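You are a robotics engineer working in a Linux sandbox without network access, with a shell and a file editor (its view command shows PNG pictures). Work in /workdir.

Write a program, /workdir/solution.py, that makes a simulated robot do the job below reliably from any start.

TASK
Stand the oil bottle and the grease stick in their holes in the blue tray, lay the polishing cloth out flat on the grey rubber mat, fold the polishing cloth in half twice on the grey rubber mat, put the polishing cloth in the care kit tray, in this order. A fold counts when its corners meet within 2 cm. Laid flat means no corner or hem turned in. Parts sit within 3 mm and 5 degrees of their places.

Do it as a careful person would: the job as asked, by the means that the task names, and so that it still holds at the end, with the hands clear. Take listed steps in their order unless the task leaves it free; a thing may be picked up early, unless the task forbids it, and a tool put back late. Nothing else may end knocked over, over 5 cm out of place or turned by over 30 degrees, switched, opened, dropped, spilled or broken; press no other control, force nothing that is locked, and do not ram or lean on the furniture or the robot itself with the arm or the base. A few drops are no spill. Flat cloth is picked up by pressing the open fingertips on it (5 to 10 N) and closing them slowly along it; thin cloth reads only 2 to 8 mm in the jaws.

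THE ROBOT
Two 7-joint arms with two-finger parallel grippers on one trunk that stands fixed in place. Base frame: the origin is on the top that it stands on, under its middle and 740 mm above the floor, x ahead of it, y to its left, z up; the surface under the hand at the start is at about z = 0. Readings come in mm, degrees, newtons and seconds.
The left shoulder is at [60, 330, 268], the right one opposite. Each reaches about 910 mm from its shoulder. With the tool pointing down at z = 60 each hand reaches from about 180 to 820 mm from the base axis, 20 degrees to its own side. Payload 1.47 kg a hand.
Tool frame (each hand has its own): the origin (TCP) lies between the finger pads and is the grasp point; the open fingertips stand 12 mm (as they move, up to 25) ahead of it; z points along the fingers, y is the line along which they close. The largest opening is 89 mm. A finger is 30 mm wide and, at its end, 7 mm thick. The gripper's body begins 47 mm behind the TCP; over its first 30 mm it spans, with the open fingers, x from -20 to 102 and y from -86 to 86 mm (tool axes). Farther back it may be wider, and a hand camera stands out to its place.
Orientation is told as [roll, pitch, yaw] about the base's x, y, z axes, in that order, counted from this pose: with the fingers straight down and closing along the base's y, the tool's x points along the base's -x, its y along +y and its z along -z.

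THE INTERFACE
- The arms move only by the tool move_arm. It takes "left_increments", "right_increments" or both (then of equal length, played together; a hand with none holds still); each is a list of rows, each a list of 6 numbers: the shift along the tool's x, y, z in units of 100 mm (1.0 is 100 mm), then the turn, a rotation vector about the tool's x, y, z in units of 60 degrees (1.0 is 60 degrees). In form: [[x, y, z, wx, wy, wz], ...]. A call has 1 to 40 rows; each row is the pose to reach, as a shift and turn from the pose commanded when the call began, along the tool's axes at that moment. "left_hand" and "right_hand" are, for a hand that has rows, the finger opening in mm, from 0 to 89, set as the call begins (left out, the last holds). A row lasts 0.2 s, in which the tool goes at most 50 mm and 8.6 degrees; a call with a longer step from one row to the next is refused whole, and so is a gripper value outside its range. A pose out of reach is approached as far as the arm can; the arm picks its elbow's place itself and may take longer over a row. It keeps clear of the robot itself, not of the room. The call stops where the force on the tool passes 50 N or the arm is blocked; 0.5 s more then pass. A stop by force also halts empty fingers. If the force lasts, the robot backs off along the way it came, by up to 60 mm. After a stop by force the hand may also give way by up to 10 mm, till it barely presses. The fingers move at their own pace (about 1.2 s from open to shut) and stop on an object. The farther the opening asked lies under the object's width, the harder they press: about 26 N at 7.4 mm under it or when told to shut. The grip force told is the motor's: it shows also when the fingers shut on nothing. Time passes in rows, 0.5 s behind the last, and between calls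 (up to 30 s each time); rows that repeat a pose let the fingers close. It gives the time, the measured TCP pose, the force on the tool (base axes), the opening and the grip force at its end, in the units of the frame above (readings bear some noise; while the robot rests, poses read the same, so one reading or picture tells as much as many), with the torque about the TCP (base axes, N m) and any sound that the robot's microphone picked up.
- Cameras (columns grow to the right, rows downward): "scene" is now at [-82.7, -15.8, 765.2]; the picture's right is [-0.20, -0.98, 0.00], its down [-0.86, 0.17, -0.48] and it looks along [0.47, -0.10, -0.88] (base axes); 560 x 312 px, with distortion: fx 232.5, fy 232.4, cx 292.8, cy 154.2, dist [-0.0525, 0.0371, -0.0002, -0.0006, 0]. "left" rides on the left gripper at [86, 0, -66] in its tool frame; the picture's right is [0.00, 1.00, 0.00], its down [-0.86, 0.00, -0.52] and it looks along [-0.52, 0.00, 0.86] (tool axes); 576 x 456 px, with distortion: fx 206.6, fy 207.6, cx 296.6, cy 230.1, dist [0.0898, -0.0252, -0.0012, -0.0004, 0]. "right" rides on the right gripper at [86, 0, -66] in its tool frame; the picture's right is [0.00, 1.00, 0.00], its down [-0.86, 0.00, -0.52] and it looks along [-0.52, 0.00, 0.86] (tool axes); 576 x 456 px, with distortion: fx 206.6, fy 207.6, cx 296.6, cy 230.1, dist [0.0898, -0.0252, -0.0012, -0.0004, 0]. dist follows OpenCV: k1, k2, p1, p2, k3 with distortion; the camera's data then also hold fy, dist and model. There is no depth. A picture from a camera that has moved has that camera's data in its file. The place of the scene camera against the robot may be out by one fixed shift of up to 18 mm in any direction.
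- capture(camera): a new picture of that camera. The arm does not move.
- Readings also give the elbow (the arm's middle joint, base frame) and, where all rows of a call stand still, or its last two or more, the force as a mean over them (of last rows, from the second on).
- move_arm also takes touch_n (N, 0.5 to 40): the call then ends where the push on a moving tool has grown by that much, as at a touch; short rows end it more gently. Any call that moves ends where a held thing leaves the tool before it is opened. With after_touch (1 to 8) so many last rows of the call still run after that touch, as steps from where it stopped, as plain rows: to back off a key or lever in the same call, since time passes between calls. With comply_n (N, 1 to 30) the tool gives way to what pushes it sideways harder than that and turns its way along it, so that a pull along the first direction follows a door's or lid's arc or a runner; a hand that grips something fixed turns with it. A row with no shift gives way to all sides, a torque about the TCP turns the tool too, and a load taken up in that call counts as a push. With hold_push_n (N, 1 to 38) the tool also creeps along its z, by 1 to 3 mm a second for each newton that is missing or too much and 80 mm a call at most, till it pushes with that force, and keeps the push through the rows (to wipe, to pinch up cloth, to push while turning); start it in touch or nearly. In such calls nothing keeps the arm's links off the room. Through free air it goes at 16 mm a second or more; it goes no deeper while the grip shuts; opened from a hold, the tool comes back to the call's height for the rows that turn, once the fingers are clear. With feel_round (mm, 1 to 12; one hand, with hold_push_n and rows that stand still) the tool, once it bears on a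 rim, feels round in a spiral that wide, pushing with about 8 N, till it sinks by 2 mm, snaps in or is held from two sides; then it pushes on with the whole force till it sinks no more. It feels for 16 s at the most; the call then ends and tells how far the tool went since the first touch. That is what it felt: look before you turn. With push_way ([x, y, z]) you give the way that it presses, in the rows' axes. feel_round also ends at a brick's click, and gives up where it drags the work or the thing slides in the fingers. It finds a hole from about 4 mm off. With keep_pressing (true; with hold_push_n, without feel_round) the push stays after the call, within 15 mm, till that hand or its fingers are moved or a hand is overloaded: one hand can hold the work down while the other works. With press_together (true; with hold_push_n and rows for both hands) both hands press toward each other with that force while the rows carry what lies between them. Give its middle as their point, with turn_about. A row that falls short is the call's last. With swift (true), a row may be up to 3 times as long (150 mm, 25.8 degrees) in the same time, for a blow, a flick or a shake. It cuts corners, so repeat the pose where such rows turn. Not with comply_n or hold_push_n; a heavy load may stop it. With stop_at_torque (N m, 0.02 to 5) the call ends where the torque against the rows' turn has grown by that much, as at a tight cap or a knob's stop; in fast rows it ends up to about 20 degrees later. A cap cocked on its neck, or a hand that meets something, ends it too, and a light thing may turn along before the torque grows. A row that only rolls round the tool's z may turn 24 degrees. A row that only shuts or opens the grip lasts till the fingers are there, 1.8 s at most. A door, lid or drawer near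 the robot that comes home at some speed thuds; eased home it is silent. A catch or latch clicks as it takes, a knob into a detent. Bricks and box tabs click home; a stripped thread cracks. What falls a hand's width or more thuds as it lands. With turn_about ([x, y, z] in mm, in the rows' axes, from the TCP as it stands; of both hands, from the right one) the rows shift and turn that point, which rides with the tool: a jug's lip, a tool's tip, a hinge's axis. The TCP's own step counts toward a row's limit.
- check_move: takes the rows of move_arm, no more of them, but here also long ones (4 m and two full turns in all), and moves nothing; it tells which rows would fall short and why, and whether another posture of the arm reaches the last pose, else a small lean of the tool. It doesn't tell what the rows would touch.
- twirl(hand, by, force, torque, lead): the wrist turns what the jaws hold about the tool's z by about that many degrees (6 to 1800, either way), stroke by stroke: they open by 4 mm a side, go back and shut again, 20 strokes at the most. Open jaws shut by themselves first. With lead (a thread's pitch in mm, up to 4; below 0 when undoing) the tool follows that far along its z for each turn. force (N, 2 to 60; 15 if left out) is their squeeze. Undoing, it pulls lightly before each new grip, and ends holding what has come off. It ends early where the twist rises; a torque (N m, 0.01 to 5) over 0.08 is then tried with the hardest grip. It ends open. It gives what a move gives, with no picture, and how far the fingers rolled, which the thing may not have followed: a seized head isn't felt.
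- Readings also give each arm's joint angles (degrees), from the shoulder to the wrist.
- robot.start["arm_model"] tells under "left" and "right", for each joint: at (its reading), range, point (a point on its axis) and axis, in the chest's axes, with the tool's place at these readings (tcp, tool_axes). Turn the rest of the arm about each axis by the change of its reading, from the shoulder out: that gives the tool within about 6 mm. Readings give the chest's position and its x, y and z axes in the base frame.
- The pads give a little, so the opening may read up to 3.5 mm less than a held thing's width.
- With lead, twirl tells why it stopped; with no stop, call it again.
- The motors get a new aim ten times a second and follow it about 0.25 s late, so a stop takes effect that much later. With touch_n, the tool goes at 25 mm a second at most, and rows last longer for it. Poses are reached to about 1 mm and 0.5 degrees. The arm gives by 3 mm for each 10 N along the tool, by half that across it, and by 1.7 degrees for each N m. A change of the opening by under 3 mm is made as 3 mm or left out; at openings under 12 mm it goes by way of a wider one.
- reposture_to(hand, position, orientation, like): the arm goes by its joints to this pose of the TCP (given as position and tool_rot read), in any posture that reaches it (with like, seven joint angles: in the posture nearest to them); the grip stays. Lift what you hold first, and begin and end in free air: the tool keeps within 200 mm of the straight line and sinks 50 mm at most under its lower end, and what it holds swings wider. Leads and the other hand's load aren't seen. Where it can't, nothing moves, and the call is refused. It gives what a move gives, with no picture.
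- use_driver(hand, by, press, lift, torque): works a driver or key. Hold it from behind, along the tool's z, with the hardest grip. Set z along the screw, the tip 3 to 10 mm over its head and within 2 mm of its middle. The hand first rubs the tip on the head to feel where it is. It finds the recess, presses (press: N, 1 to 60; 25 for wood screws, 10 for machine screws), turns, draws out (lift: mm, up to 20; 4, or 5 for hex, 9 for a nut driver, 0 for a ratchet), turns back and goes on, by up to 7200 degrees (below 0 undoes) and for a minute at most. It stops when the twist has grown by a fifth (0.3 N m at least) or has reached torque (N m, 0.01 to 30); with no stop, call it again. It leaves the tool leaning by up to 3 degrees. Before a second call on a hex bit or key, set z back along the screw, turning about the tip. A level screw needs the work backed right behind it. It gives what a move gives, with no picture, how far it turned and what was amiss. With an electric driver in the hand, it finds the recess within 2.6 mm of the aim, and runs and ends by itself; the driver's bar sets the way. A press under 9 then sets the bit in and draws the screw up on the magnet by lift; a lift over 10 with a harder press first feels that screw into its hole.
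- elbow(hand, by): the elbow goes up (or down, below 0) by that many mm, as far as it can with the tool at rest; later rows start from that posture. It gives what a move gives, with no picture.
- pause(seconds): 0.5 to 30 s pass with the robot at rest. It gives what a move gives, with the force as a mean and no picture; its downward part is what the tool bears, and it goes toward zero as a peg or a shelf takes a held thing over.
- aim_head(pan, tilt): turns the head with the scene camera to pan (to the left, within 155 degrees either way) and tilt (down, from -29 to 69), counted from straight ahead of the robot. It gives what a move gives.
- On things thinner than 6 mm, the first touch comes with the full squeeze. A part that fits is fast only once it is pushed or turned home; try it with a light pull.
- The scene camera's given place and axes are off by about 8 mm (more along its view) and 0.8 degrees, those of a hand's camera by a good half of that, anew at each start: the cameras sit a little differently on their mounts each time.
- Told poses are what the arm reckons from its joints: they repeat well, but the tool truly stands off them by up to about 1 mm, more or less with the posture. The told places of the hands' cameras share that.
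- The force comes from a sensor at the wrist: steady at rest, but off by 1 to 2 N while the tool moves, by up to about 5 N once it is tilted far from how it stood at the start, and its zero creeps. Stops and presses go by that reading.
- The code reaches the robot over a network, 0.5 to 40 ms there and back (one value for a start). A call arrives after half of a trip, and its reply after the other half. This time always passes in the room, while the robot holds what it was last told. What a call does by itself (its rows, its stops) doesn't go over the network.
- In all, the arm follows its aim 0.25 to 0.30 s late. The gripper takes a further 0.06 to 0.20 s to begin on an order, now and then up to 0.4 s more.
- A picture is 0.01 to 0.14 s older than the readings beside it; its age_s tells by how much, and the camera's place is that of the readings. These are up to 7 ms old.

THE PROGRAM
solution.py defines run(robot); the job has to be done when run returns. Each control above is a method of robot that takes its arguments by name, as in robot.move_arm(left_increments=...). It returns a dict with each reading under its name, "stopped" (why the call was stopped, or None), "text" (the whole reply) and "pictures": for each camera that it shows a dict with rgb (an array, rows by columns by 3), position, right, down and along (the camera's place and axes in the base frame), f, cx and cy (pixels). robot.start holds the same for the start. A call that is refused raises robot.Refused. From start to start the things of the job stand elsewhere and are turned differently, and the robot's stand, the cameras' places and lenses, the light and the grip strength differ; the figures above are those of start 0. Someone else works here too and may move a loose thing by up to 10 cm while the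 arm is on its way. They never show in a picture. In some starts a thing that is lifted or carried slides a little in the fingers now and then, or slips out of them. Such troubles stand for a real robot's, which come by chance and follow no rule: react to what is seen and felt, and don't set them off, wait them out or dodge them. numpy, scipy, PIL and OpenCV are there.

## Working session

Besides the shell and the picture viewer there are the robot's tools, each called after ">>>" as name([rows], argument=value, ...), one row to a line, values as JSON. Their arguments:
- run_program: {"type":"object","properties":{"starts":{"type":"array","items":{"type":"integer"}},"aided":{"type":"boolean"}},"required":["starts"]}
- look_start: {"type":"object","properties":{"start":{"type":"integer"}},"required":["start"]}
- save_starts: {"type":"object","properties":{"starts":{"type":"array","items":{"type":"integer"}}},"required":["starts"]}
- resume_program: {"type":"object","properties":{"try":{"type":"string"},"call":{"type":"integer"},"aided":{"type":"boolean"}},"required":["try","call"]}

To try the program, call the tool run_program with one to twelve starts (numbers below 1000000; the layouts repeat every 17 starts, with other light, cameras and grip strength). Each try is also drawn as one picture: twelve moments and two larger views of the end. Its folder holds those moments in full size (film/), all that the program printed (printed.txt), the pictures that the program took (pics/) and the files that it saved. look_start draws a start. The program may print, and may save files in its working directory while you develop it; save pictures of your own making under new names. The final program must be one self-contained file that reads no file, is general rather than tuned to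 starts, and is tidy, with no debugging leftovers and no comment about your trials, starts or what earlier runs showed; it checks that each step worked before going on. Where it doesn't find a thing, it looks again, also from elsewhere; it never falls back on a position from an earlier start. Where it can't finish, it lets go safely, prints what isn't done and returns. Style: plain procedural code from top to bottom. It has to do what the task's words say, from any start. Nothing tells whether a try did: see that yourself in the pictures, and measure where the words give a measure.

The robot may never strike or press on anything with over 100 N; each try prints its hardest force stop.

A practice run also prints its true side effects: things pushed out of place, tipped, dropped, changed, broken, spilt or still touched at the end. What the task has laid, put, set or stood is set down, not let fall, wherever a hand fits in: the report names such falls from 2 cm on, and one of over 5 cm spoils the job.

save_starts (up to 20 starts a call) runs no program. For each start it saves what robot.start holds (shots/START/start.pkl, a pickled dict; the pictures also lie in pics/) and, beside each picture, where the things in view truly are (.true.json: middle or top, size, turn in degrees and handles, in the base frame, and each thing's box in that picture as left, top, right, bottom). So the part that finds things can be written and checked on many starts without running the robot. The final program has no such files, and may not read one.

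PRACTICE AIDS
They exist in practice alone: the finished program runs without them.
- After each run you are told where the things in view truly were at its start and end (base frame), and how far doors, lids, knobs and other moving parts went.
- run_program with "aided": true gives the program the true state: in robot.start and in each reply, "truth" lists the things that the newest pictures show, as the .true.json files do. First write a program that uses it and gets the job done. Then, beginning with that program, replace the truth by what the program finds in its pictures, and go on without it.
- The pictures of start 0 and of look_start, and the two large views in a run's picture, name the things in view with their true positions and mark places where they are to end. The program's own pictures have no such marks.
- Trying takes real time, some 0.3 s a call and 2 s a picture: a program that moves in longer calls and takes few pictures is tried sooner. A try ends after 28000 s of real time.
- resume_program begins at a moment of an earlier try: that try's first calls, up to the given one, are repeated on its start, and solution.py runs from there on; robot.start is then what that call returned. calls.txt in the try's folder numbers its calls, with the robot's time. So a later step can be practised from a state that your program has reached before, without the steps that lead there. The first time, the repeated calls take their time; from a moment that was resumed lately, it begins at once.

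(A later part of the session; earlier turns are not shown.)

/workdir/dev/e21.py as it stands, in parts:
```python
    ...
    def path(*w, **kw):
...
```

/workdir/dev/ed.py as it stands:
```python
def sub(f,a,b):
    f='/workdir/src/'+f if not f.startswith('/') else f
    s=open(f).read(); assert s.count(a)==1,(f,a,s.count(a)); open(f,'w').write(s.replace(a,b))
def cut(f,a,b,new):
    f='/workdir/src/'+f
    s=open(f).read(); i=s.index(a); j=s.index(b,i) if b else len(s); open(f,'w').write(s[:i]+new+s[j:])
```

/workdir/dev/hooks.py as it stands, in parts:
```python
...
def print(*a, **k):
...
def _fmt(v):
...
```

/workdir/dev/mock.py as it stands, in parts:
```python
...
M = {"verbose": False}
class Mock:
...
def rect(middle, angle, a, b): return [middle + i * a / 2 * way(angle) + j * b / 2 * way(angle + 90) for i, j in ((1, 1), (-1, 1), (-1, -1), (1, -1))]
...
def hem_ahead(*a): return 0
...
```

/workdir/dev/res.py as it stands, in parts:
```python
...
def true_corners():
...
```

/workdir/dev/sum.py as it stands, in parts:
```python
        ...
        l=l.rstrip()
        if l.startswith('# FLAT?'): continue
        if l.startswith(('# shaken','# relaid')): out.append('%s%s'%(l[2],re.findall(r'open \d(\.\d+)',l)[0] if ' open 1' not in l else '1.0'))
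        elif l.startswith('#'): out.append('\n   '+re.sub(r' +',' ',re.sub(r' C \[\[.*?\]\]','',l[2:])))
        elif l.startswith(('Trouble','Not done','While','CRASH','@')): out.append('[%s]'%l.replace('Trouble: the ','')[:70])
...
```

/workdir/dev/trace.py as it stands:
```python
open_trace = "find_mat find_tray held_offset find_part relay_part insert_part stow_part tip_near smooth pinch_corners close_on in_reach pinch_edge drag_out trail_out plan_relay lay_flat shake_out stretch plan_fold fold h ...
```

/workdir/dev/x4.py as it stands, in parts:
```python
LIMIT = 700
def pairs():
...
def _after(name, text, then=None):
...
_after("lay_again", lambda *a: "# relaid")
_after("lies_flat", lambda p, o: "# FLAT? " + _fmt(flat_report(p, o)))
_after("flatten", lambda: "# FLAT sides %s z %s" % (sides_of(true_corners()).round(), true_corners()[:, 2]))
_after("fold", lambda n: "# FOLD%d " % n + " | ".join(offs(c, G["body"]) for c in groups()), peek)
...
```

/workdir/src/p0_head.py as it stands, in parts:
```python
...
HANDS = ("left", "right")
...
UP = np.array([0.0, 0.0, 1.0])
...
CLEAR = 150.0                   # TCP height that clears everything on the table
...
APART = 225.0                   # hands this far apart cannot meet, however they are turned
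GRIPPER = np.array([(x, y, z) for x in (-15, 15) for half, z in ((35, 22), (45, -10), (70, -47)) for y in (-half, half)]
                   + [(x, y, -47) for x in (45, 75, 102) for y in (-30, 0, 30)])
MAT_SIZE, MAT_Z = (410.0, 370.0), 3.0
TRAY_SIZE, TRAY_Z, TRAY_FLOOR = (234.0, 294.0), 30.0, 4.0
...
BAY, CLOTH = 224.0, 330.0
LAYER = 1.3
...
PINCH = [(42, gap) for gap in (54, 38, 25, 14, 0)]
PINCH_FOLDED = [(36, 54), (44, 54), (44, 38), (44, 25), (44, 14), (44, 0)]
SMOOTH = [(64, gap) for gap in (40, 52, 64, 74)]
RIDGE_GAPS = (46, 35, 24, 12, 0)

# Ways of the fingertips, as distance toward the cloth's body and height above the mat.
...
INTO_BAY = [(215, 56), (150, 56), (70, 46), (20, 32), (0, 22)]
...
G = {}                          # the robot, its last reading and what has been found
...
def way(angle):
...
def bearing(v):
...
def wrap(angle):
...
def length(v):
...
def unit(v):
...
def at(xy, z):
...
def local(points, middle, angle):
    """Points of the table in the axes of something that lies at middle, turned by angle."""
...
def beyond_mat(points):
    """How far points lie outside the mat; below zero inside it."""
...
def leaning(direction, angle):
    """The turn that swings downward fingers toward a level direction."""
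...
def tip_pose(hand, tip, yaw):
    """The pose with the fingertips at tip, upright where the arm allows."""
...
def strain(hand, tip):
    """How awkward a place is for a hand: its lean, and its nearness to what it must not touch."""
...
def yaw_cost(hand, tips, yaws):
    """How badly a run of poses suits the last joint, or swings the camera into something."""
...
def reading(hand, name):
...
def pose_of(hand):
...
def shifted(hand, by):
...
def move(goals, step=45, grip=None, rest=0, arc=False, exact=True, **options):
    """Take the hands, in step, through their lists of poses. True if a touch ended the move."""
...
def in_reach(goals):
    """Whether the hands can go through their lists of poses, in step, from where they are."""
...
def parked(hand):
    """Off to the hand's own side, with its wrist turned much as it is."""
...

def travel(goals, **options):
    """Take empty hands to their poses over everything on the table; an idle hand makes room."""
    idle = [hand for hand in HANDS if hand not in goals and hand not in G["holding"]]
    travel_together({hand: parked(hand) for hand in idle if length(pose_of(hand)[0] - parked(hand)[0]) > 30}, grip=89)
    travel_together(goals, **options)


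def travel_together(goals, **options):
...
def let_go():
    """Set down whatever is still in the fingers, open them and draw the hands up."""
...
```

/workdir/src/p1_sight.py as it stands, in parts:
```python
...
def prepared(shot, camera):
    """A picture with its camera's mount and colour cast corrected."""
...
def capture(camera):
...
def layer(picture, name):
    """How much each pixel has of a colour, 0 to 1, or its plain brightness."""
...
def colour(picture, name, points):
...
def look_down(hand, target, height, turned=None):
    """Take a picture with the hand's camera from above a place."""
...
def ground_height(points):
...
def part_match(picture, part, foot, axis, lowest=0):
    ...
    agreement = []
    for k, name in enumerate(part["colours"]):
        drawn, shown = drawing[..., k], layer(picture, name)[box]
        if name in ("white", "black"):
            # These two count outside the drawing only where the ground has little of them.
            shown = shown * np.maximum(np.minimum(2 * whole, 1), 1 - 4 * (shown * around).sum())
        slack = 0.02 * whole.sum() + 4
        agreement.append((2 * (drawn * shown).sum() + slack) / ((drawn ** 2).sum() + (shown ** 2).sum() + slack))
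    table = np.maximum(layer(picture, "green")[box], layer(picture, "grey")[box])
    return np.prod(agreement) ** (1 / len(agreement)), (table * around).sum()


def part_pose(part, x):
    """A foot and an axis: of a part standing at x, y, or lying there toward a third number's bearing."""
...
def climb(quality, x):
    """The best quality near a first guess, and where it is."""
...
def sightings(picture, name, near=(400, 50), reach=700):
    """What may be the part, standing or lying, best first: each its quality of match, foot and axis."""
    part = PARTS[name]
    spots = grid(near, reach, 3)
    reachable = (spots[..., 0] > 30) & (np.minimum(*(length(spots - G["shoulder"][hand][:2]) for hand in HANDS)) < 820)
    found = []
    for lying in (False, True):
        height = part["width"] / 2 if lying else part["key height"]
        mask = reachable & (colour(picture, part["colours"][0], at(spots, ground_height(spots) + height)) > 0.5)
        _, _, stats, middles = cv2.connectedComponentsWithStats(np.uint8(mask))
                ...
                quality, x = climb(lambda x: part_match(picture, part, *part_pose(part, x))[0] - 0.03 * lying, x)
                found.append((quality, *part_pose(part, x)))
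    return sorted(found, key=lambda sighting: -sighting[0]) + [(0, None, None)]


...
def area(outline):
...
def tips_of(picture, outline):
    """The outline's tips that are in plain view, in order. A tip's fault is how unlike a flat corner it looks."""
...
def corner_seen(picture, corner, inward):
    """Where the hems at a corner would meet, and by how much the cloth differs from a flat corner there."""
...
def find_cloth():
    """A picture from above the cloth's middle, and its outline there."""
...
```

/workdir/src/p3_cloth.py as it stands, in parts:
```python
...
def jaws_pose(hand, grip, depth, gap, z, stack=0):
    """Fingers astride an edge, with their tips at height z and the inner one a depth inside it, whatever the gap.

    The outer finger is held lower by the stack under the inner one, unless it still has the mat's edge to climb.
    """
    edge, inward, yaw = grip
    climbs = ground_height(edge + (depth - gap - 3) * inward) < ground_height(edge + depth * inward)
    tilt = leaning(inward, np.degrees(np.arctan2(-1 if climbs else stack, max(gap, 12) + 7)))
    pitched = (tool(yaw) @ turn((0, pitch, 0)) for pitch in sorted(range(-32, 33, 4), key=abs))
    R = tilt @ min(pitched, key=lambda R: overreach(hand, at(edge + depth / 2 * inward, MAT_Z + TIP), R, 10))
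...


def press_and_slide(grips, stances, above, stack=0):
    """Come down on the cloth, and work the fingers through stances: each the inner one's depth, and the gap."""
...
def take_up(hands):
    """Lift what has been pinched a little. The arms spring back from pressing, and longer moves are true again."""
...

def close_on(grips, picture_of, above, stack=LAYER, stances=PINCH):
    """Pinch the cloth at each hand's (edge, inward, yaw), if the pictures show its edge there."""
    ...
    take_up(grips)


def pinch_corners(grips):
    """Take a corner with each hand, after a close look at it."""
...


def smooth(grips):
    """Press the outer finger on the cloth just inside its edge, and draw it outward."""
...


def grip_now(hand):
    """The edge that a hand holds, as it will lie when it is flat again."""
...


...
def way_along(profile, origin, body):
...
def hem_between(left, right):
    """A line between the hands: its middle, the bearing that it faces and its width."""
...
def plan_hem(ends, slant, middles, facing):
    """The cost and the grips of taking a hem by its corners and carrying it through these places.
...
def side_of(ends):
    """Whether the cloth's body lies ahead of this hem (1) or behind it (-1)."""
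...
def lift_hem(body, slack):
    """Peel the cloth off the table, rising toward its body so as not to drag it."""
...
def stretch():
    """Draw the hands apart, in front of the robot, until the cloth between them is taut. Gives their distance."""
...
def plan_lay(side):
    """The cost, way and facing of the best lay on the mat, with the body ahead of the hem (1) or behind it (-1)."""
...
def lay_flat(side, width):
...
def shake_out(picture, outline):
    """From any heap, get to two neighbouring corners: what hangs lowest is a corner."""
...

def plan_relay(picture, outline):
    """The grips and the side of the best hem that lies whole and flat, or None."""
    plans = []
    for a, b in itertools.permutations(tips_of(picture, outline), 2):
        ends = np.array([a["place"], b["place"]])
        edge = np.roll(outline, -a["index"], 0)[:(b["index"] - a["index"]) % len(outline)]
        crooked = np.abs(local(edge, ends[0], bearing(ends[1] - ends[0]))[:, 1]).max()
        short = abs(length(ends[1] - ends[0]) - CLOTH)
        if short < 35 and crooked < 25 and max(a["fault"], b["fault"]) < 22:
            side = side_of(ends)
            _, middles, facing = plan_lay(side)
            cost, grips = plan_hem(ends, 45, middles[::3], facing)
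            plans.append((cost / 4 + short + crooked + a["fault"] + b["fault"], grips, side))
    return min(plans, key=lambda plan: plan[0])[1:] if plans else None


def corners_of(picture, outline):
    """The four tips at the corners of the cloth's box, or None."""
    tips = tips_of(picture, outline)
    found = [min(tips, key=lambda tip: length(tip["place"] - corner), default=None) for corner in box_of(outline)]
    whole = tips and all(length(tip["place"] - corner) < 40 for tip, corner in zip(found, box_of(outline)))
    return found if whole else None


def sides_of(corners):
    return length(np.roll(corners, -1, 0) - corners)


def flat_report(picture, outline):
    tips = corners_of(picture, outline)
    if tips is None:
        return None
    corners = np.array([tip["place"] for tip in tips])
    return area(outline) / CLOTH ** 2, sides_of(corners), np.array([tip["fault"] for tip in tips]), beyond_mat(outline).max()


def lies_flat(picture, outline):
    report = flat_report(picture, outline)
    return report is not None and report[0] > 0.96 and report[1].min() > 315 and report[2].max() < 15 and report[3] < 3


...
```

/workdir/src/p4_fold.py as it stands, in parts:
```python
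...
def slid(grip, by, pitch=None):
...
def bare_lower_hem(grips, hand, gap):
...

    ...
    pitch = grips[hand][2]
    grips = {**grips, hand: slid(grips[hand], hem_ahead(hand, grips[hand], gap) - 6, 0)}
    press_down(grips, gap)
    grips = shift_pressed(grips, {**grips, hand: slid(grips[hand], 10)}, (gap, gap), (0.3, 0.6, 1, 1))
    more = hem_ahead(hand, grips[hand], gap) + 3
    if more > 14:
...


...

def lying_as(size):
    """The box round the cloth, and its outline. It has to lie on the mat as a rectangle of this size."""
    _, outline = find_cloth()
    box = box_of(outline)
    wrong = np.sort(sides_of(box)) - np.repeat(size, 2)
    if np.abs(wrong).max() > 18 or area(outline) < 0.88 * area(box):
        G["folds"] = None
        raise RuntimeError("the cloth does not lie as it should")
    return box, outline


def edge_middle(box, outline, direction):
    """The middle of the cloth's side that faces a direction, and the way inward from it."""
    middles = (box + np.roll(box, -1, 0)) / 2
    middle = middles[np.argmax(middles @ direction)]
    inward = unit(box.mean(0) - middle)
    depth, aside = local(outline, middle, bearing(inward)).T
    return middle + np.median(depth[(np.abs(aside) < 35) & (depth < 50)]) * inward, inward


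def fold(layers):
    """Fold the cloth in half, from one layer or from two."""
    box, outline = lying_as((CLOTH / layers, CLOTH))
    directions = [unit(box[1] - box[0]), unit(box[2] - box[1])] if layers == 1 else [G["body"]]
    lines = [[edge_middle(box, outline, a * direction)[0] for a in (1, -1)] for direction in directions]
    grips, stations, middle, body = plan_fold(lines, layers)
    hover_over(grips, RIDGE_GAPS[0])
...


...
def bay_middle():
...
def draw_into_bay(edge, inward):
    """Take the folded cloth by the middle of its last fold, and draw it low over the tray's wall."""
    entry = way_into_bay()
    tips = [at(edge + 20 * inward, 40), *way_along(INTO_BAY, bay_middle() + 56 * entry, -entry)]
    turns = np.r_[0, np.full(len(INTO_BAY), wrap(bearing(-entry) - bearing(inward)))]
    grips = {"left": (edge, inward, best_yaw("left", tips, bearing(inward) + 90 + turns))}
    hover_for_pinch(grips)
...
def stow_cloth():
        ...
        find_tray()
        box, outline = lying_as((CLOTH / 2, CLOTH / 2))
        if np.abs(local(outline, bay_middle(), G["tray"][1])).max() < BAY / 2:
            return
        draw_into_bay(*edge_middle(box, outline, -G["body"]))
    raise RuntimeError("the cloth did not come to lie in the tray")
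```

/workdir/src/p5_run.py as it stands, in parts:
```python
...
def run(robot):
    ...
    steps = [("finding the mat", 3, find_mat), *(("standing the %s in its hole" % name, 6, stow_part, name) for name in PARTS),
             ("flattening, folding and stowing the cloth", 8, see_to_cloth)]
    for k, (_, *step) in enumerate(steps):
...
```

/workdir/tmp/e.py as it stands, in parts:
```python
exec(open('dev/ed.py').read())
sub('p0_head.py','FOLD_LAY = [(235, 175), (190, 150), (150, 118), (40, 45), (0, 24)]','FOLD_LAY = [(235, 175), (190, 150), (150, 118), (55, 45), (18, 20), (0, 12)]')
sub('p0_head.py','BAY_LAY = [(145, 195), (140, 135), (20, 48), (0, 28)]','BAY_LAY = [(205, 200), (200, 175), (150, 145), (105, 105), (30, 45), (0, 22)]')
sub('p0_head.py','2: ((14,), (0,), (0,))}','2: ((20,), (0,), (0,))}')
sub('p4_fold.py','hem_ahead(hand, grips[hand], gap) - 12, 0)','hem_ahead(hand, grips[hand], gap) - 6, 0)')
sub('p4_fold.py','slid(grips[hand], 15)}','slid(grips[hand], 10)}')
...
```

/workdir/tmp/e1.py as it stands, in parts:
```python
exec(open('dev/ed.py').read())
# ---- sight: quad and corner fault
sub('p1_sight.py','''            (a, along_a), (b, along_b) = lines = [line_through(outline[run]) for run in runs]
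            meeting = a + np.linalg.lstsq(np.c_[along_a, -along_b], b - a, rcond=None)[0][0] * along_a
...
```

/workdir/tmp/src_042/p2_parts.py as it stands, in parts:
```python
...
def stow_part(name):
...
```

```bash
cd /workdir; cat > tmp/e2.py <<'E'
exec(open('dev/ed.py').read())
# ---- head
sub('p0_head.py','''SMOOTH = [(64, gap) for gap in (40, 52, 64, 74)]
''','''SMOOTH = [(64, gap) for gap in (40, 52, 64, 74)]
SMOOTH_LONG = [(72, gap) for gap in (20, 33, 46, 59, 72, 84)]
''')
sub('p0_head.py','''GRIPPER = np''','''EASY_POSTURE = (-25, -10, 0, 115, 0, 75)
GRIPPER = np''')
sub('p0_head.py','''def travel(goals, **options):
    """Take empty hands to their poses over everything on the table; an idle hand makes room."""
    idle = [hand for hand in HANDS if hand not in goals and hand not in G["holding"]]
    travel_together({hand: parked(hand) for hand in idle if length(pose_of(hand)[0] - parked(hand)[0]) > 30}, grip=89)
    travel_together(goals, **options)
''','''def untwist(hand):
    """Park an arm anew whose shoulder has wound up toward the end of its travel."""
    joints = reading(hand, "joint angles")
    if abs(joints[0]) > 125 or abs(joints[2]) > 100:
        p, R = pose_of(hand)
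        move({hand: [(at(p, max(p[2], 230)), R)]}, exact=False)
        p, R = parked(hand)
        try:
            G["reading"] = G["robot"].reposture_to(hand=hand, position=p.tolist(), orientation=[0, 0, float(bearing(-R[:, 0]))],
                                                   like=[*EASY_POSTURE, joints[6]])
        except G["robot"].Refused as refusal:
            print("The %s arm stays as it is: %s" % (hand, refusal))


def travel(goals, **options):
    """Take empty hands to their poses over everything on the table; an idle hand makes room."""
    empty = [hand for hand in HANDS if hand not in G["holding"]]
    for hand in empty:
        if hand not in goals or length(goals[hand][0] - pose_of(hand)[0]) > 100:
            untwist(hand)
    travel_together({hand: parked(hand) for hand in empty if hand not in goals and length(pose_of(hand)[0] - parked(hand)[0]) > 30},
                    grip=89, exact=False)
    travel_together(goals, **options)
''')
# ---- cloth
sub('p3_cloth.py','''    The outer finger is held lower by the stack under the inner one, unless it still has the mat's edge to climb.
    """
    edge, inward, yaw = grip
    climbs = ground_height(edge + (depth - gap - 3) * inward) < ground_height(edge + depth * inward)
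    tilt = leaning(inward, np.degrees(np.arctan2(-1 if climbs else stack, max(gap, 12) + 7)))
''','''    The outer finger is held lower by the stack under the inner one.
    """
    edge, inward, yaw = grip
    tilt = leaning(inward, np.degrees(np.arctan2(stack, max(gap, 12) + 7)))
''')
cut('p3_cloth.py','def close_on(','def pinch_corners','''def on_one_level(picture, grip):
    """A grip on an edge that is still there, moved inward until its outer finger has no step to climb."""
    edge, inward, yaw = grip
    inside, outside = (colour(picture, "yellow", at(edge + np.outer(run, inward), MAT_Z)) for run in ((25, 35, 45), (-15, -22, -30)))
    if inside.max() < 0.5 or outside.min() > 0.5 and beyond_mat(edge) < -10:
        raise RuntimeError("the cloth is no longer where it was")
    for shift in range(0, 60, 3):
        finger = edge + (shift - 16) * inward + np.outer((-8, 8), way(bearing(inward) + 90))
        table = sum(colour(picture, name, at(finger - 8 * inward, 0)) for name in ("green", "yellow")) > 0.5
        if np.where(table | (beyond_mat(finger) < 0), ground_height(finger), -1).max() >= ground_height(edge + (shift + 42) * inward):
            return edge + shift * inward, inward, yaw
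    raise RuntimeError("there is no room for a finger beside the cloth")


def close_on(grips, picture_of, above, stack=LAYER, stances=PINCH):
    """Pinch the cloth at each hand's (edge, inward, yaw), if the pictures show its edge there."""
    grips = {hand: on_one_level(picture_of[hand], grip) for hand, grip in grips.items()}
    press_and_slide(grips, stances, above, stack)
    G["inward"].update({hand: bearing(inward) - yaw for hand, (_, inward, yaw) in grips.items()})
    take_up(grips)


''')
cut('p3_cloth.py','def smooth(grips)','def grip_now','''def smooth(grips, stroke=SMOOTH):
    """Press the outer finger on the cloth just inside its edge, and draw it outward."""
    travel({hand: jaws_pose(hand, grip, *stroke[0], 58) for hand, grip in grips.items()}, grip=stroke[0][1], rest=1, exact=False)
    press_and_slide(grips, stroke, 10)
    move({hand: [shifted(hand, 60 * UP)] for hand in grips})


''')
cut('p3_cloth.py','def plan_relay','',  '''def plan_relay(picture, outline):
    """The grips and the side of the best hem that lies whole and flat, or None."""
    plans = []
    for a, b in itertools.permutations(tips_of(picture, outline), 2):
        ends = np.array([a["place"], b["place"]])
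        edge = np.roll(outline, -a["index"], 0)[:(b["index"] - a["index"]) % len(outline)]
        crooked = np.abs(local(edge, ends[0], bearing(ends[1] - ends[0]))[:, 1]).max()
        short = abs(length(ends[1] - ends[0]) - CLOTH)
        if short < 35 and crooked < 25 and max(a["fault"], b["fault"]) < 25 and abs(ends[1, 1] - ends[0, 1]) > 110:
            side = side_of(ends)
            _, middles, facing = plan_lay(side)
            cost, grips = plan_hem(ends, 45, middles[::3], facing)
            plans.append((cost / 4 + short + crooked + a["fault"] + b["fault"] + G["dice"].uniform(0, 8), grips, side))
    if plans:
        travel({})
    for _, grips, side in sorted(plans, key=lambda plan: plan[0]):
        if in_reach({hand: [jaws_pose(hand, grip, *PINCH[0], z) for z in (CLEAR, MAT_Z)] for hand, grip in grips.items()}):
            return grips, side
    return None


def lay_again(grips, side):
    pinch_corners(grips)
    lift_hem(side * way(hem_between(*map(fingertips, HANDS))[1]), 5)
    lay_flat(side, stretch())


def smooth_corner(corner, inward):
    """Look closely at a corner from the side, and stroke it out if it is bent. True if it then lies flat."""
    def cost(choice):
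        return strain(choice[0], spot) + yaw_cost(choice[0], [spot], [choice[1]])
    spot = at(corner + 30 * inward, MAT_Z)
    hand, yaw = choice = min(itertools.product(HANDS, bearing(inward) + np.array([-90, 90])), key=cost)
    if cost(choice) > 50:
        return corner_seen(look_down(hand, corner + 60 * inward, 240), corner, inward)[1] < 15
    for stroke in (SMOOTH, SMOOTH_LONG, SMOOTH, None):
        travel({hand: tip_pose(hand, at(corner + 15 * inward - 20 * way(yaw), 80), yaw)}, grip=89, exact=False)
        corner, fault = corner_seen(capture(hand), corner, inward)
        if fault < 6 or stroke is None:
            return fault < 13
        smooth({hand: (corner, inward, yaw)}, stroke)


def lies_spread(corners):
    return corners is not None and np.abs(sides_of(corners) - CLOTH - 3).max() < 12 and beyond_mat(corners).max() < 10


def flatten():
    for _ in range(8):
        picture, outline = find_cloth()
        corners = corners_of(outline)
        if lies_spread(corners):
            if all(smooth_corner(corner, unit(corners.mean(0) - corner)) for corner in corners):
                G["folds"] = 0
                return
            picture, outline = find_cloth()
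        plan = area(outline) > 0.6 * CLOTH ** 2 and plan_relay(picture, outline)
        if plan:
            lay_again(*plan)
        else:
            shake_out(picture, outline)
    raise RuntimeError("the cloth would not lie flat")
''')
E
python3 tmp/e2.py; python3 tmp/q3.py
```

```text
0 047_l open 0.52 box [175. 342.] quad [170. 332. 171. 342.] err 18 bay 537
0 052_r open 0.27 box [182. 175.] quad [184. 165. 169. 175.] err 29 bay 525
0 055_l open 0.28 box [177. 179.] quad [178. 166. 170. 180.] err 35 bay 101
1 051_l open 0.51 box [175. 351.] quad [170. 334. 169. 342.] err 19 bay 538
1 063_l open 0.51 box [182. 341.] quad [158. 337. 183. 337.] err 39 bay 533
1 068_l open 0.26 box [176. 174.] quad [173. 158. 170. 178.] err 43 bay 466
1 071_l open 0.28 box [179. 175.] quad [180. 159. 171. 176.] err 33 bay 94
2 050_l open 0.51 box [173. 341.] quad [171. 334. 169. 339.] err 58 bay 537
2 055_l open 0.27 box [175. 178.] quad [174. 165. 171. 181.] err 46 bay 470
2 058_l open 0.27 box [175. 181.] quad [175. 169. 171. 180.] err 50 bay 99
6 043_l open 0.51 box [175. 340.] quad [172. 331. 166. 339.] err 8 bay 537
6 048_r open 0.32 box [195. 239.] quad None err 135 bay 549
7 041_l open 0.51 box [176. 346.] quad [173. 334. 173. 346.] err 16 bay 532
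7 046_l open 0.25 box [179. 172.] quad [177. 174. 170. 162.] err 28 bay 467
7 049_l open 0.24 box [170. 180.] quad [171. 179. 165. 164.] err 32 bay 113
7 052_l open 0.25 box [172. 174.] quad [173. 171. 164. 169.] err 37 bay 98
9 066_l open 0.51 box [175. 343.] quad [164. 336. 173. 339.] err 11 bay 535
9 071_l open 0.30 box [206. 204.] quad None err 106 bay 498
10 040_l open 0.52 box [177. 346.] quad [168. 333. 165. 345.] err 19 bay 534
10 045_l open 0.25 box [178. 174.] quad [178. 179. 174. 151.] err 29 bay 479
10 048_l open 0.26 box [172. 172.] quad [170. 166. 163. 171.] err 30 bay 104
```

```bash
cd /workdir; cat > tmp/e3.py <<'E'
exec(open('dev/ed.py').read())
sub('p4_fold.py','hem_ahead(hand, grips[hand], gap) - 6, 0)}','hem_ahead(hand, grips[hand], gap) - 13, 0)}')
sub('p4_fold.py','slid(grips[hand], 10)}, (gap, gap), (0.3, 0.6, 1, 1))','slid(grips[hand], 14)}, (gap, gap), (0.25, 0.5, 0.75, 1, 1))')
sub('p4_fold.py','more = hem_ahead(hand, grips[hand], gap) + 3','more = hem_ahead(hand, grips[hand], gap) + 2')
cut('p4_fold.py','def lying_as','def fold(','''def lying_as(size):
    """The cloth's corners and its outline. It has to lie as a rectangle of this size."""
    _, outline = find_cloth()
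    corners = corners_of(outline)
    if corners is None or np.abs(np.sort(sides_of(corners)) - np.repeat(size, 2) - 4).max() > 18:
        G["folds"] = None
        raise RuntimeError("the cloth does not lie as it should")
    return corners, outline


def edge_middle(corners, outline, direction):
    """The middle of the cloth's side that faces a direction, and the way inward from it."""
    middles = (corners + np.roll(corners, -1, 0)) / 2
    middle = middles[np.argmax(middles @ direction)]
    inward = unit(corners.mean(0) - middle)
    depth, aside = local(outline, middle, bearing(inward)).T
    return middle + np.median(depth[(np.abs(aside) < 35) & (depth < 50)]) * inward, inward


''')
sub('p4_fold.py','''    box, outline = lying_as((CLOTH / layers, CLOTH))
    directions = [unit(box[1] - box[0]), unit(box[2] - box[1])] if layers == 1 else [G["body"]]
    lines = [[edge_middle(box, outline, a * direction)[0] for a in (1, -1)] for direction in directions]
''','''    corners, outline = lying_as((CLOTH / layers, CLOTH))
    directions = unit(np.diff(corners[:3], axis=0)) if layers == 1 else [G["body"]]
    lines = [[edge_middle(corners, outline, a * direction)[0] for a in (1, -1)] for direction in directions]
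''')
sub('p4_fold.py','''    tips = [at(edge + 20 * inward, 40), *way_along(INTO_BAY, bay_middle() + 56 * entry, -entry)]
    turns = np.r_[0, np.full(len(INTO_BAY), wrap(bearing(-entry) - bearing(inward)))]
''','''    end = bay_middle() + 48 * entry
    tips = [at(edge + 20 * inward, 40), *way_along([step for step in INTO_BAY if step[0] <= max((end - edge) @ entry, 0)], end, -entry)]
    turns = np.r_[0, np.full(len(tips) - 1, wrap(bearing(-entry) - bearing(inward)))]
''')
sub('p4_fold.py','''        box, outline = lying_as((CLOTH / 2, CLOTH / 2))
        if np.abs(local(outline, bay_middle(), G["tray"][1])).max() < BAY / 2:
            return
        draw_into_bay(*edge_middle(box, outline, -G["body"]))
''','''        corners, outline = lying_as((CLOTH / 2, CLOTH / 2))
        if np.abs(local(outline, bay_middle(), G["tray"][1])).max() < BAY / 2 + 6:
            return
        draw_into_bay(*edge_middle(corners, outline, -G["body"]))
''')
sub('p1_sight.py','''    table = np.maximum(layer(picture, "green")[box], layer(picture, "grey")[box])
''','''    table = np.max([layer(picture, name)[box] for name in ("green", "grey", "blue")], 0)
''')
sub('p5_run.py','''the cloth", 8, see_to_cloth)''','''the cloth", 20, see_to_cloth)''')
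E
python3 tmp/e3.py; cat tmp/t4.py | head -40; cat dev/mock.py | head -80
```

```text
exec(open('/workdir/dev/mock.py').read())
for f in ('runs/051_start4','runs/051_start2','runs/051_start3'):
    Mock(f); G['folds']=None; G['cloth']=None; M.update(cloth=rect(np.array([200,-150]),10,220,200),taut=[350,350]+[280]*20); M['verbose']=False
    T=time.time()
    flatten(); print(flat_report(*find_cloth()), time.time()-T)
    lay_again(*plan_relay(*find_cloth()))
    fold(1); fold(2); print(time.time()-T); stow_cloth(); let_go()
# offline smoke test: kinematic robot, flat-shaded pictures, scripted cloth polygon in M["cloth"]
exec(open('/workdir/dev/load.py').read())
M = {"verbose": False}
class Mock:
    class Refused(Exception): pass
    def __init__(s, folder):
        d = pickle.load(open(sorted(glob.glob(folder + '/v*.pkl'))[-1], 'rb'))
        s.start = shot(0)[0]; begin(s); G.update(d['G']); G['robot'] = s; G['holding'] = {}
        G['mount'] = {c: np.zeros(6) for c in G['mount']}; G['gain'] = {c: np.ones(3) for c in G['gain']}
        G['stowed'] = {n: hole_of(n) for n in PARTS}; s.r = dict(s.start, stopped=None); s.rays = {}
    def move_arm(s, **k):
        r = dict(s.r, stopped=None); G['reading'] = s.r
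        for h in HANDS:
            rows = k.get(h + '_increments')
            if not rows: continue
            rows = np.array(rows); assert len(rows) <= 40
            p, R = pose_of(h)
            ps = [(p, R)] + [(p + R @ x[:3] * 100, R @ turn(x[3:] * 60)) for x in rows]
            st = np.array([increment(a, b) for a, b in zip(ps, ps[1:])])
            assert length(st[:, :3]).max() < 0.5 and length(st[:, 3:]).max() * 60 < 8.6, st
            if 'touch_n' in k: ps = ps[:-1]; r['stopped'] = 'touch'
            if 'touch_n' in k and len(k.get('right_increments', [])) and len(k.get('left_increments', [])):
                ps = [(at((p[0], SIDE[h] * M['taut'].pop(0) / 2), p[2]), R)]
            p, R = ps[-1]
            if 'hold_push_n' in k: p = at(p, 28)
            over = max(overreach(h, *x) for x in ps)
            r[h + '_position'] = p; r[h + '_tool_rot'] = Rotation.from_matrix(R @ TOOL_DOWN).as_euler('xyz', degrees=True)
            r[h + '_joint angles'] = [0] * 6 + [wrist_turn(h, p, r[h + '_tool_rot'][2]) - 180]
            if h + '_hand' in k: r[h + '_finger_gap'] = max(k[h + '_hand'], M.get('gap', 4.5))
            if M['verbose'] or over > 5: print(sys._getframe(3).f_code.co_name, h[0], p.round(), r[h + '_tool_rot'].round(), 'J7 %.0f' % r[h + '_joint angles'][6], 'OVER %.0f' % over if over > 5 else '')
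        s.r = r
        return r
    def capture(s, camera):
        pic = dict(s.start['pictures'][camera])
        if camera != 'scene':
            p, R = pose_of(camera)
            pic.update(position=p + R @ [86, 0, -66], right=R[:, 1], down=R @ [-.857, 0, -.515], along=R @ [-.515, 0, .857])
        H, W = pic['rgb'].shape[:2]
        if camera not in s.rays:
            uv = np.stack(np.meshgrid(np.arange(W), np.arange(H)), -1).reshape(-1, 1, 2).astype(float)
            xy = cv2.undistortPoints(uv, np.array([[pic['f'], 0, pic['cx']], [0, pic['fy'], pic['cy']], [0, 0, 1]]), np.array(pic['dist'])).reshape(H, W, 2)
            s.rays[camera] = at(xy, 1)
        ray = s.rays[camera] @ np.array([pic['right'], pic['down'], pic['along']])
        hit = np.array(pic['position'])[:2] + ray[..., :2] * ((4 - pic['position'][2]) / np.minimum(ray[..., 2:], -1e-3))
        rgb = np.zeros((H, W, 3), np.uint8) + np.uint8([35, 85, 70])
        rgb[beyond_mat(hit) < 0] = (130, 135, 140); rgb[beyond_tray(hit) < 0] = (20, 70, 150)
        poly = np.array(M['cloth'], float); poly = poly[::1 if area(poly) > 0 else -1]
        inside = np.all([(hit - a) @ ((b - a)[::-1] * (-1, 1)) > 0 for a, b in zip(poly, np.roll(poly, -1, 0))], 0)
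        rgb[inside] = (190, 160, 40)
        return {'pictures': {camera: dict(pic, rgb=rgb)}}
def after(name, f):
    g = globals()[name]
    def w(*a, **k):
        out = g(*a, **k); f(out, *a); return out
    globals()[name] = w
def rect(middle, angle, a, b): return [middle + i * a / 2 * way(angle) + j * b / 2 * way(angle + 90) for i, j in ((1, 1), (-1, 1), (-1, -1), (1, -1))]
def _drag(out, hand):
    p = fingertips(hand)[:2]; e = unit(out - p); n = e[::-1] * (-1, 1)
    M['cloth'] = [p, p + 280 * e + 70 * n, p + 370 * e, p + 280 * e - 70 * n]
def _trail(out, w):
    l, r = (fingertips(h)[:2] for h in HANDS); M['cloth'] = [l, r, r + 290 * out[1] + 150 * unit(l - r)]
after('drag_out', _drag); after('trail_out', _trail)
after('lay_flat', lambda *a: M.update(cloth=rect(*G['mat'], 330, 330)))

def press_on(hands): G["unloaded"] = {hand: load_of(hand) for hand in hands}
def in_reach(goals): return True
def hem_ahead(*a): return 0
def find_tray(): pass
after('fold', lambda out, n: M.update(cloth=rect(G['cloth'], bearing(G['body']), 165, 330 / n)))
after('draw_into_bay', lambda *a: M.update(cloth=rect(G['cloth'], bearing(G['body']), 165, 165)))
```

```bash
cd /workdir; grep -nE "Trouble|PIC" runs/082_start5/log.txt | cut -c1-120 | sed -n 18,75p | awk '{printf "%s | ", $0}' | sed -E 's/ +/ /g; s/PIC //g' | cut -c1-3500; echo; tail -3 runs/082_start5/log.txt | cut -c1-300
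```

```text
56: v016_l_find_tray-stow_part | 59: v017_l_take_part-insert_part-stow_par | 65: v018_l_insert_part-stow_part-worked | 68: v019_l_seat_part-insert_part-stow_par | 75: v020_l_stow_part-worked | 78: v021_l_find_tray-stow_part | 81: v022_s_survey-find_part-stow_part | 84: v023_r_take_part-relay_part-stow_part | 95: v024_l_find_tray-stow_part | 98: v025_l_take_part-insert_part-stow_par | 100: v026_l_take_part-insert_part-stow_par | 106: v027_l_insert_part-stow_part-worked | 109: v028_l_seat_part-insert_part-stow_par | 117:Trouble: the hole for the grease stick was not seen | 121: v029_l_find_tray-stow_part | 123: v030_l_find_tray-stow_part-worked | 126: v031_s_survey-find_part-stow_part | 129: v032_l_find_tray-stow_part | 132: v033_l_take_part-insert_part-stow_par | 138: v034_l_insert_part-stow_part-worked | 143:Trouble: the left hand lost its hold | 147: v035_l_find_tray-stow_part | 150: v036_s_survey-find_part-stow_part | 152: v037_r_find_part-stow_part | 155: v038_l_find_part-stow_part | 157: v039_l_find_part-stow_part-worked | 160: v040_r_find_part-stow_part | 163: v041_l_find_part-stow_part-worked | 165: v042_l_find_part-stow_part | 168: v043_r_find_part-stow_part | 171: v044_l_find_part-stow_part-worked | 173: v045_l_find_part-stow_part-worked | 175: v046_l_find_part-stow_part | 177: v047_l_find_part-stow_part | 179: v048_l_find_part-stow_part-worked | 182:Trouble: the grease stick was not found | 184: v049_l_find_tray-stow_part | 187: v050_s_survey-find_part-stow_part | 189: v051_r_find_part-stow_part | 192: v052_l_find_part-stow_part-worked | 194: v053_l_find_part-stow_part | 196: v054_l_find_part-stow_part-worked | 198: v055_l_find_part-stow_part-worked | 201: v056_r_find_part-stow_part | 204: v057_l_find_part-stow_part | 207: v058_r_find_part-stow_part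 | 210: v059_l_find_part-stow_part-worked | 212: v060_l_find_part-stow_part | 214: v061_l_find_part-stow_part-worked | 216: v062_l_find_part-stow_part | 219:Trouble: the grease stick was not found | 221: v063_l_find_tray-stow_part | 224: v064_s_survey-find_part-stow_part | 226: v065_r_find_part-stow_part | 229: v066_l_find_part-stow_part-worked | 231: v067_l_find_part-stow_part-worked | 233: v068_l_find_part-stow_part | 235: v069_l_find_part-stow_part-worked | 

Not done: standing the grease stick in its hole; flattening, folding and stowing the cloth
  486.5 move_arm<travel | l [403.6 491.  299.1] [   0    0 -159] F[0 0 0] g88.3/0  
END C [[69,-194,1],[106,-78,1],[282,-141,6],[219,-255,1]] top 61 open 0.30 r [528 402  53] t0 g [567 295  15] t90 real 728
```

```bash
cd /workdir; cat > tmp/q4.py <<'E'
exec(open('/workdir/dev/load.py').read())
for f in sorted(glob.glob('runs/082_start5/v0[34]*.pkl'))[5:19]:
    d=pickle.load(open(f,'rb')); G.update(d['G']); pic=prepared(d['pic'],d['cam'])
    t=[x for x in d['truth'] if x['name']=='grease stick']
    print(os.path.basename(f)[:16], [(round(q,2), None if a is None else a.round()) for q,a,b in sightings(pic,'grease stick')[:3]], t and (t[0]['centre'],t[0].get('box')))
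print(G['tray'], local(np.array([567,295.]),*G['tray']))
d=pickle.load(open('runs/082_start5/v035_l_find_tray-stow_part.pkl','rb')); cv2.imwrite('tmp/a.png',d['pic']['rgb'][...,::-1])
E
python3 tmp/q4.py; cat > tmp/t4.py <<'E'
exec(open('/workdir/dev/mock.py').read())
for f in ('runs/082_start4','runs/082_start2','runs/082_start3'):
    Mock(f); G['folds']=None; G['cloth']=None; M.update(cloth=rect(np.array([200,-150]),10,220,200),taut=[350,350]+[280]*20); M['verbose']=False
    T=time.time()
    flatten(); print(corners_of(find_cloth()[1]), time.time()-T)
    lay_again(*plan_relay(*find_cloth()))
    fold(1); fold(2); print(time.time()-T); stow_cloth(); let_go()
E
python3 tmp/t4.py
```

```text
v035_l_find_tray [(np.float64(0.84), array([597., 283.,  15.])), (np.float64(0.55), array([587., 488.,  38.])), (np.float64(0.5), array([561., 299.,   4.]))] ([567.0, 295.0, 15.0], None)
v036_s_survey-fi [(np.float64(0.53), array([550., 303.,  15.])), (np.float64(0.31), array([570., 291.,   4.])), (0, None)] ([567.0, 295.0, 15.0], None)
v037_r_find_part [(0, None)] ([567.0, 295.0, 15.0], None)
v038_l_find_part [(np.float64(0.76), array([598., 283.,  15.])), (np.float64(0.53), array([483., 421.,  38.])), (np.float64(0.42), array([616., 184.,  15.]))] ([567.0, 295.0, 15.0], None)
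v039_l_find_part [(np.float64(0.78), array([598., 285.,  15.])), (np.float64(0.53), array([439., 398.,  11.])), (np.float64(0.5), array([568., 480.,  11.]))] ([567.0, 295.0, 15.0], None)
v040_r_find_part [(np.float64(0.78), array([598., 288.,  15.])), (np.float64(0.57), array([467., 471.,  11.])), (np.float64(0.56), array([469., 434.,  38.]))] ([567.0, 295.0, 15.0], None)
v041_l_find_part [(np.float64(0.74), array([599., 288.,  15.])), (np.float64(0.53), array([528., 377.,  27.])), (np.float64(0.5), array([591., 485.,  11.]))] ([567.0, 295.0, 15.0], None)
v042_l_find_part [(np.float64(0.88), array([599., 284.,  15.])), (np.float64(0.49), array([507., 442.,  38.])), (np.float64(0.49), array([465., 463.,  11.]))] ([567.0, 295.0, 15.0], None)
v043_r_find_part [(np.float64(0.46), array([613., 194.,  15.])), (np.float64(0.46), array([711., 182.,  11.])), (np.float64(0.28), array([630., 132.,  11.]))] ([567.0, 295.0, 15.0], None)
v044_l_find_part [(np.float64(0.77), array([597., 283.,  15.])), (np.float64(0.67), array([ 28., 530.,   0.])), (np.float64(0.65), array([ 35., 531.,   0.]))] ([567.0, 295.0, 15.0], None)
v045_l_find_part [(np.float64(0.8), array([596., 283.,  15.])), (np.float64(0.52), array([618., 491.,  38.])), (np.float64(0.46), array([564., 198.,  11.]))] ([567.0, 295.0, 15.0], None)
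v046_l_find_part [(np.float64(0.57), array([526., 338.,  15.])), (np.float64(0.47), array([611., 469.,  27.])), (np.float64(0.43), array([704., 527.,  11.]))] ([567.0, 295.0, 15.0], None)
v047_l_find_part [(np.float64(0.78), array([597., 284.,  15.])), (np.float64(0.47), array([470., 347.,  11.])), (np.float64(0.46), array([601., 476.,  38.]))] ([567.0, 295.0, 15.0], None)
v048_l_find_part [(np.float64(0.86), array([597., 283.,  15.])), (np.float64(0.53), array([594., 524.,  11.])), (np.float64(0.51), array([455., 419.,  38.]))] ([567.0, 295.0, 15.0], None)
(array([638., 330.]), -65.0) [  1.71 -79.14]
[[ 258.77    3.27]
 [ 492.15 -229.05]
 [ 724.23    4.3 ]
 [ 490.98  236.67]] 4.817366600036621
9.15751600265503
[[ 187.52    2.09]
 [ 421.47 -229.49]
 [ 653.      4.56]
 [ 418.91  236.08]] 4.618870496749878
8.914857625961304
[[129.87  36.17]
 [458.79  35.35]
 [459.94 364.19]
 [130.77 365.59]] 4.7509849071502686
9.657985210418701
```

View /workdir/tmp/a.png

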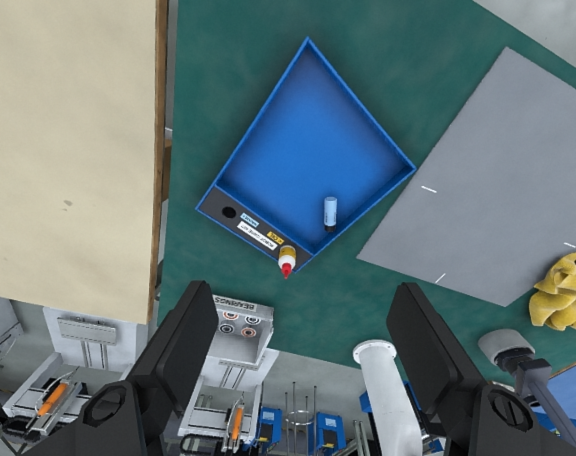

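```bash
cd /workdir; cat > tmp/e4.py <<'E'
exec(open('dev/ed.py').read())
sub('p1_sight.py','''                found.append((quality, *part_pose(part, x)))
''','''                # The tray's blue floor dulls the match.
                found.append((quality + 0.08 * (ground_height(x[:2]) == TRAY_FLOOR), *part_pose(part, x)))
''')
sub('/workdir/dev/x4.py','''_after("lies_flat", lambda p, o: "# FLAT? " + _fmt(flat_report(p, o)))
''','''_after("lies_spread", lambda c: "# FLAT? " + ("none" if c is None else "%s mat %.0f" % (sides_of(c).round(), beyond_mat(c).max())))
_cs = corner_seen
def corner_seen(picture, corner, inward):
    q, fault = _cs(picture, corner, inward); c = true_corners(); k = length(c[:, :2] - q).argmin()
    print("#c %d f%.0f(%.0f,z%.0f)" % (k, fault, length(c[k, :2] - q), c[k, 2]))
    return q, fault
_ut = untwist
def untwist(hand):
    t, j = G["reading"]["t"], reading(hand, "joint angles"); _ut(hand)
    if G["reading"]["t"] > t: print("  UNTWIST", hand, j, "->", reading(hand, "joint angles"), "%.1f s" % (G["reading"]["t"] - t))
''')
sub('/workdir/dev/x4.py','LIMIT = 700','LIMIT = 750')
sub('/workdir/dev/sum.py',"        if l.startswith('# FLAT?'): continue\n","        if l.startswith('# FLAT?'): continue\n        if l.startswith('#c'): out.append(l[3:].replace(' ',':')); continue\n")
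sub('/workdir/dev/trace.py','pinch_top draw_into_bay','pinch_top draw_into_bay on_one_level')
E
python3 tmp/e4.py; dev/build.sh x4.py
```

```text
1905 solution.py
```

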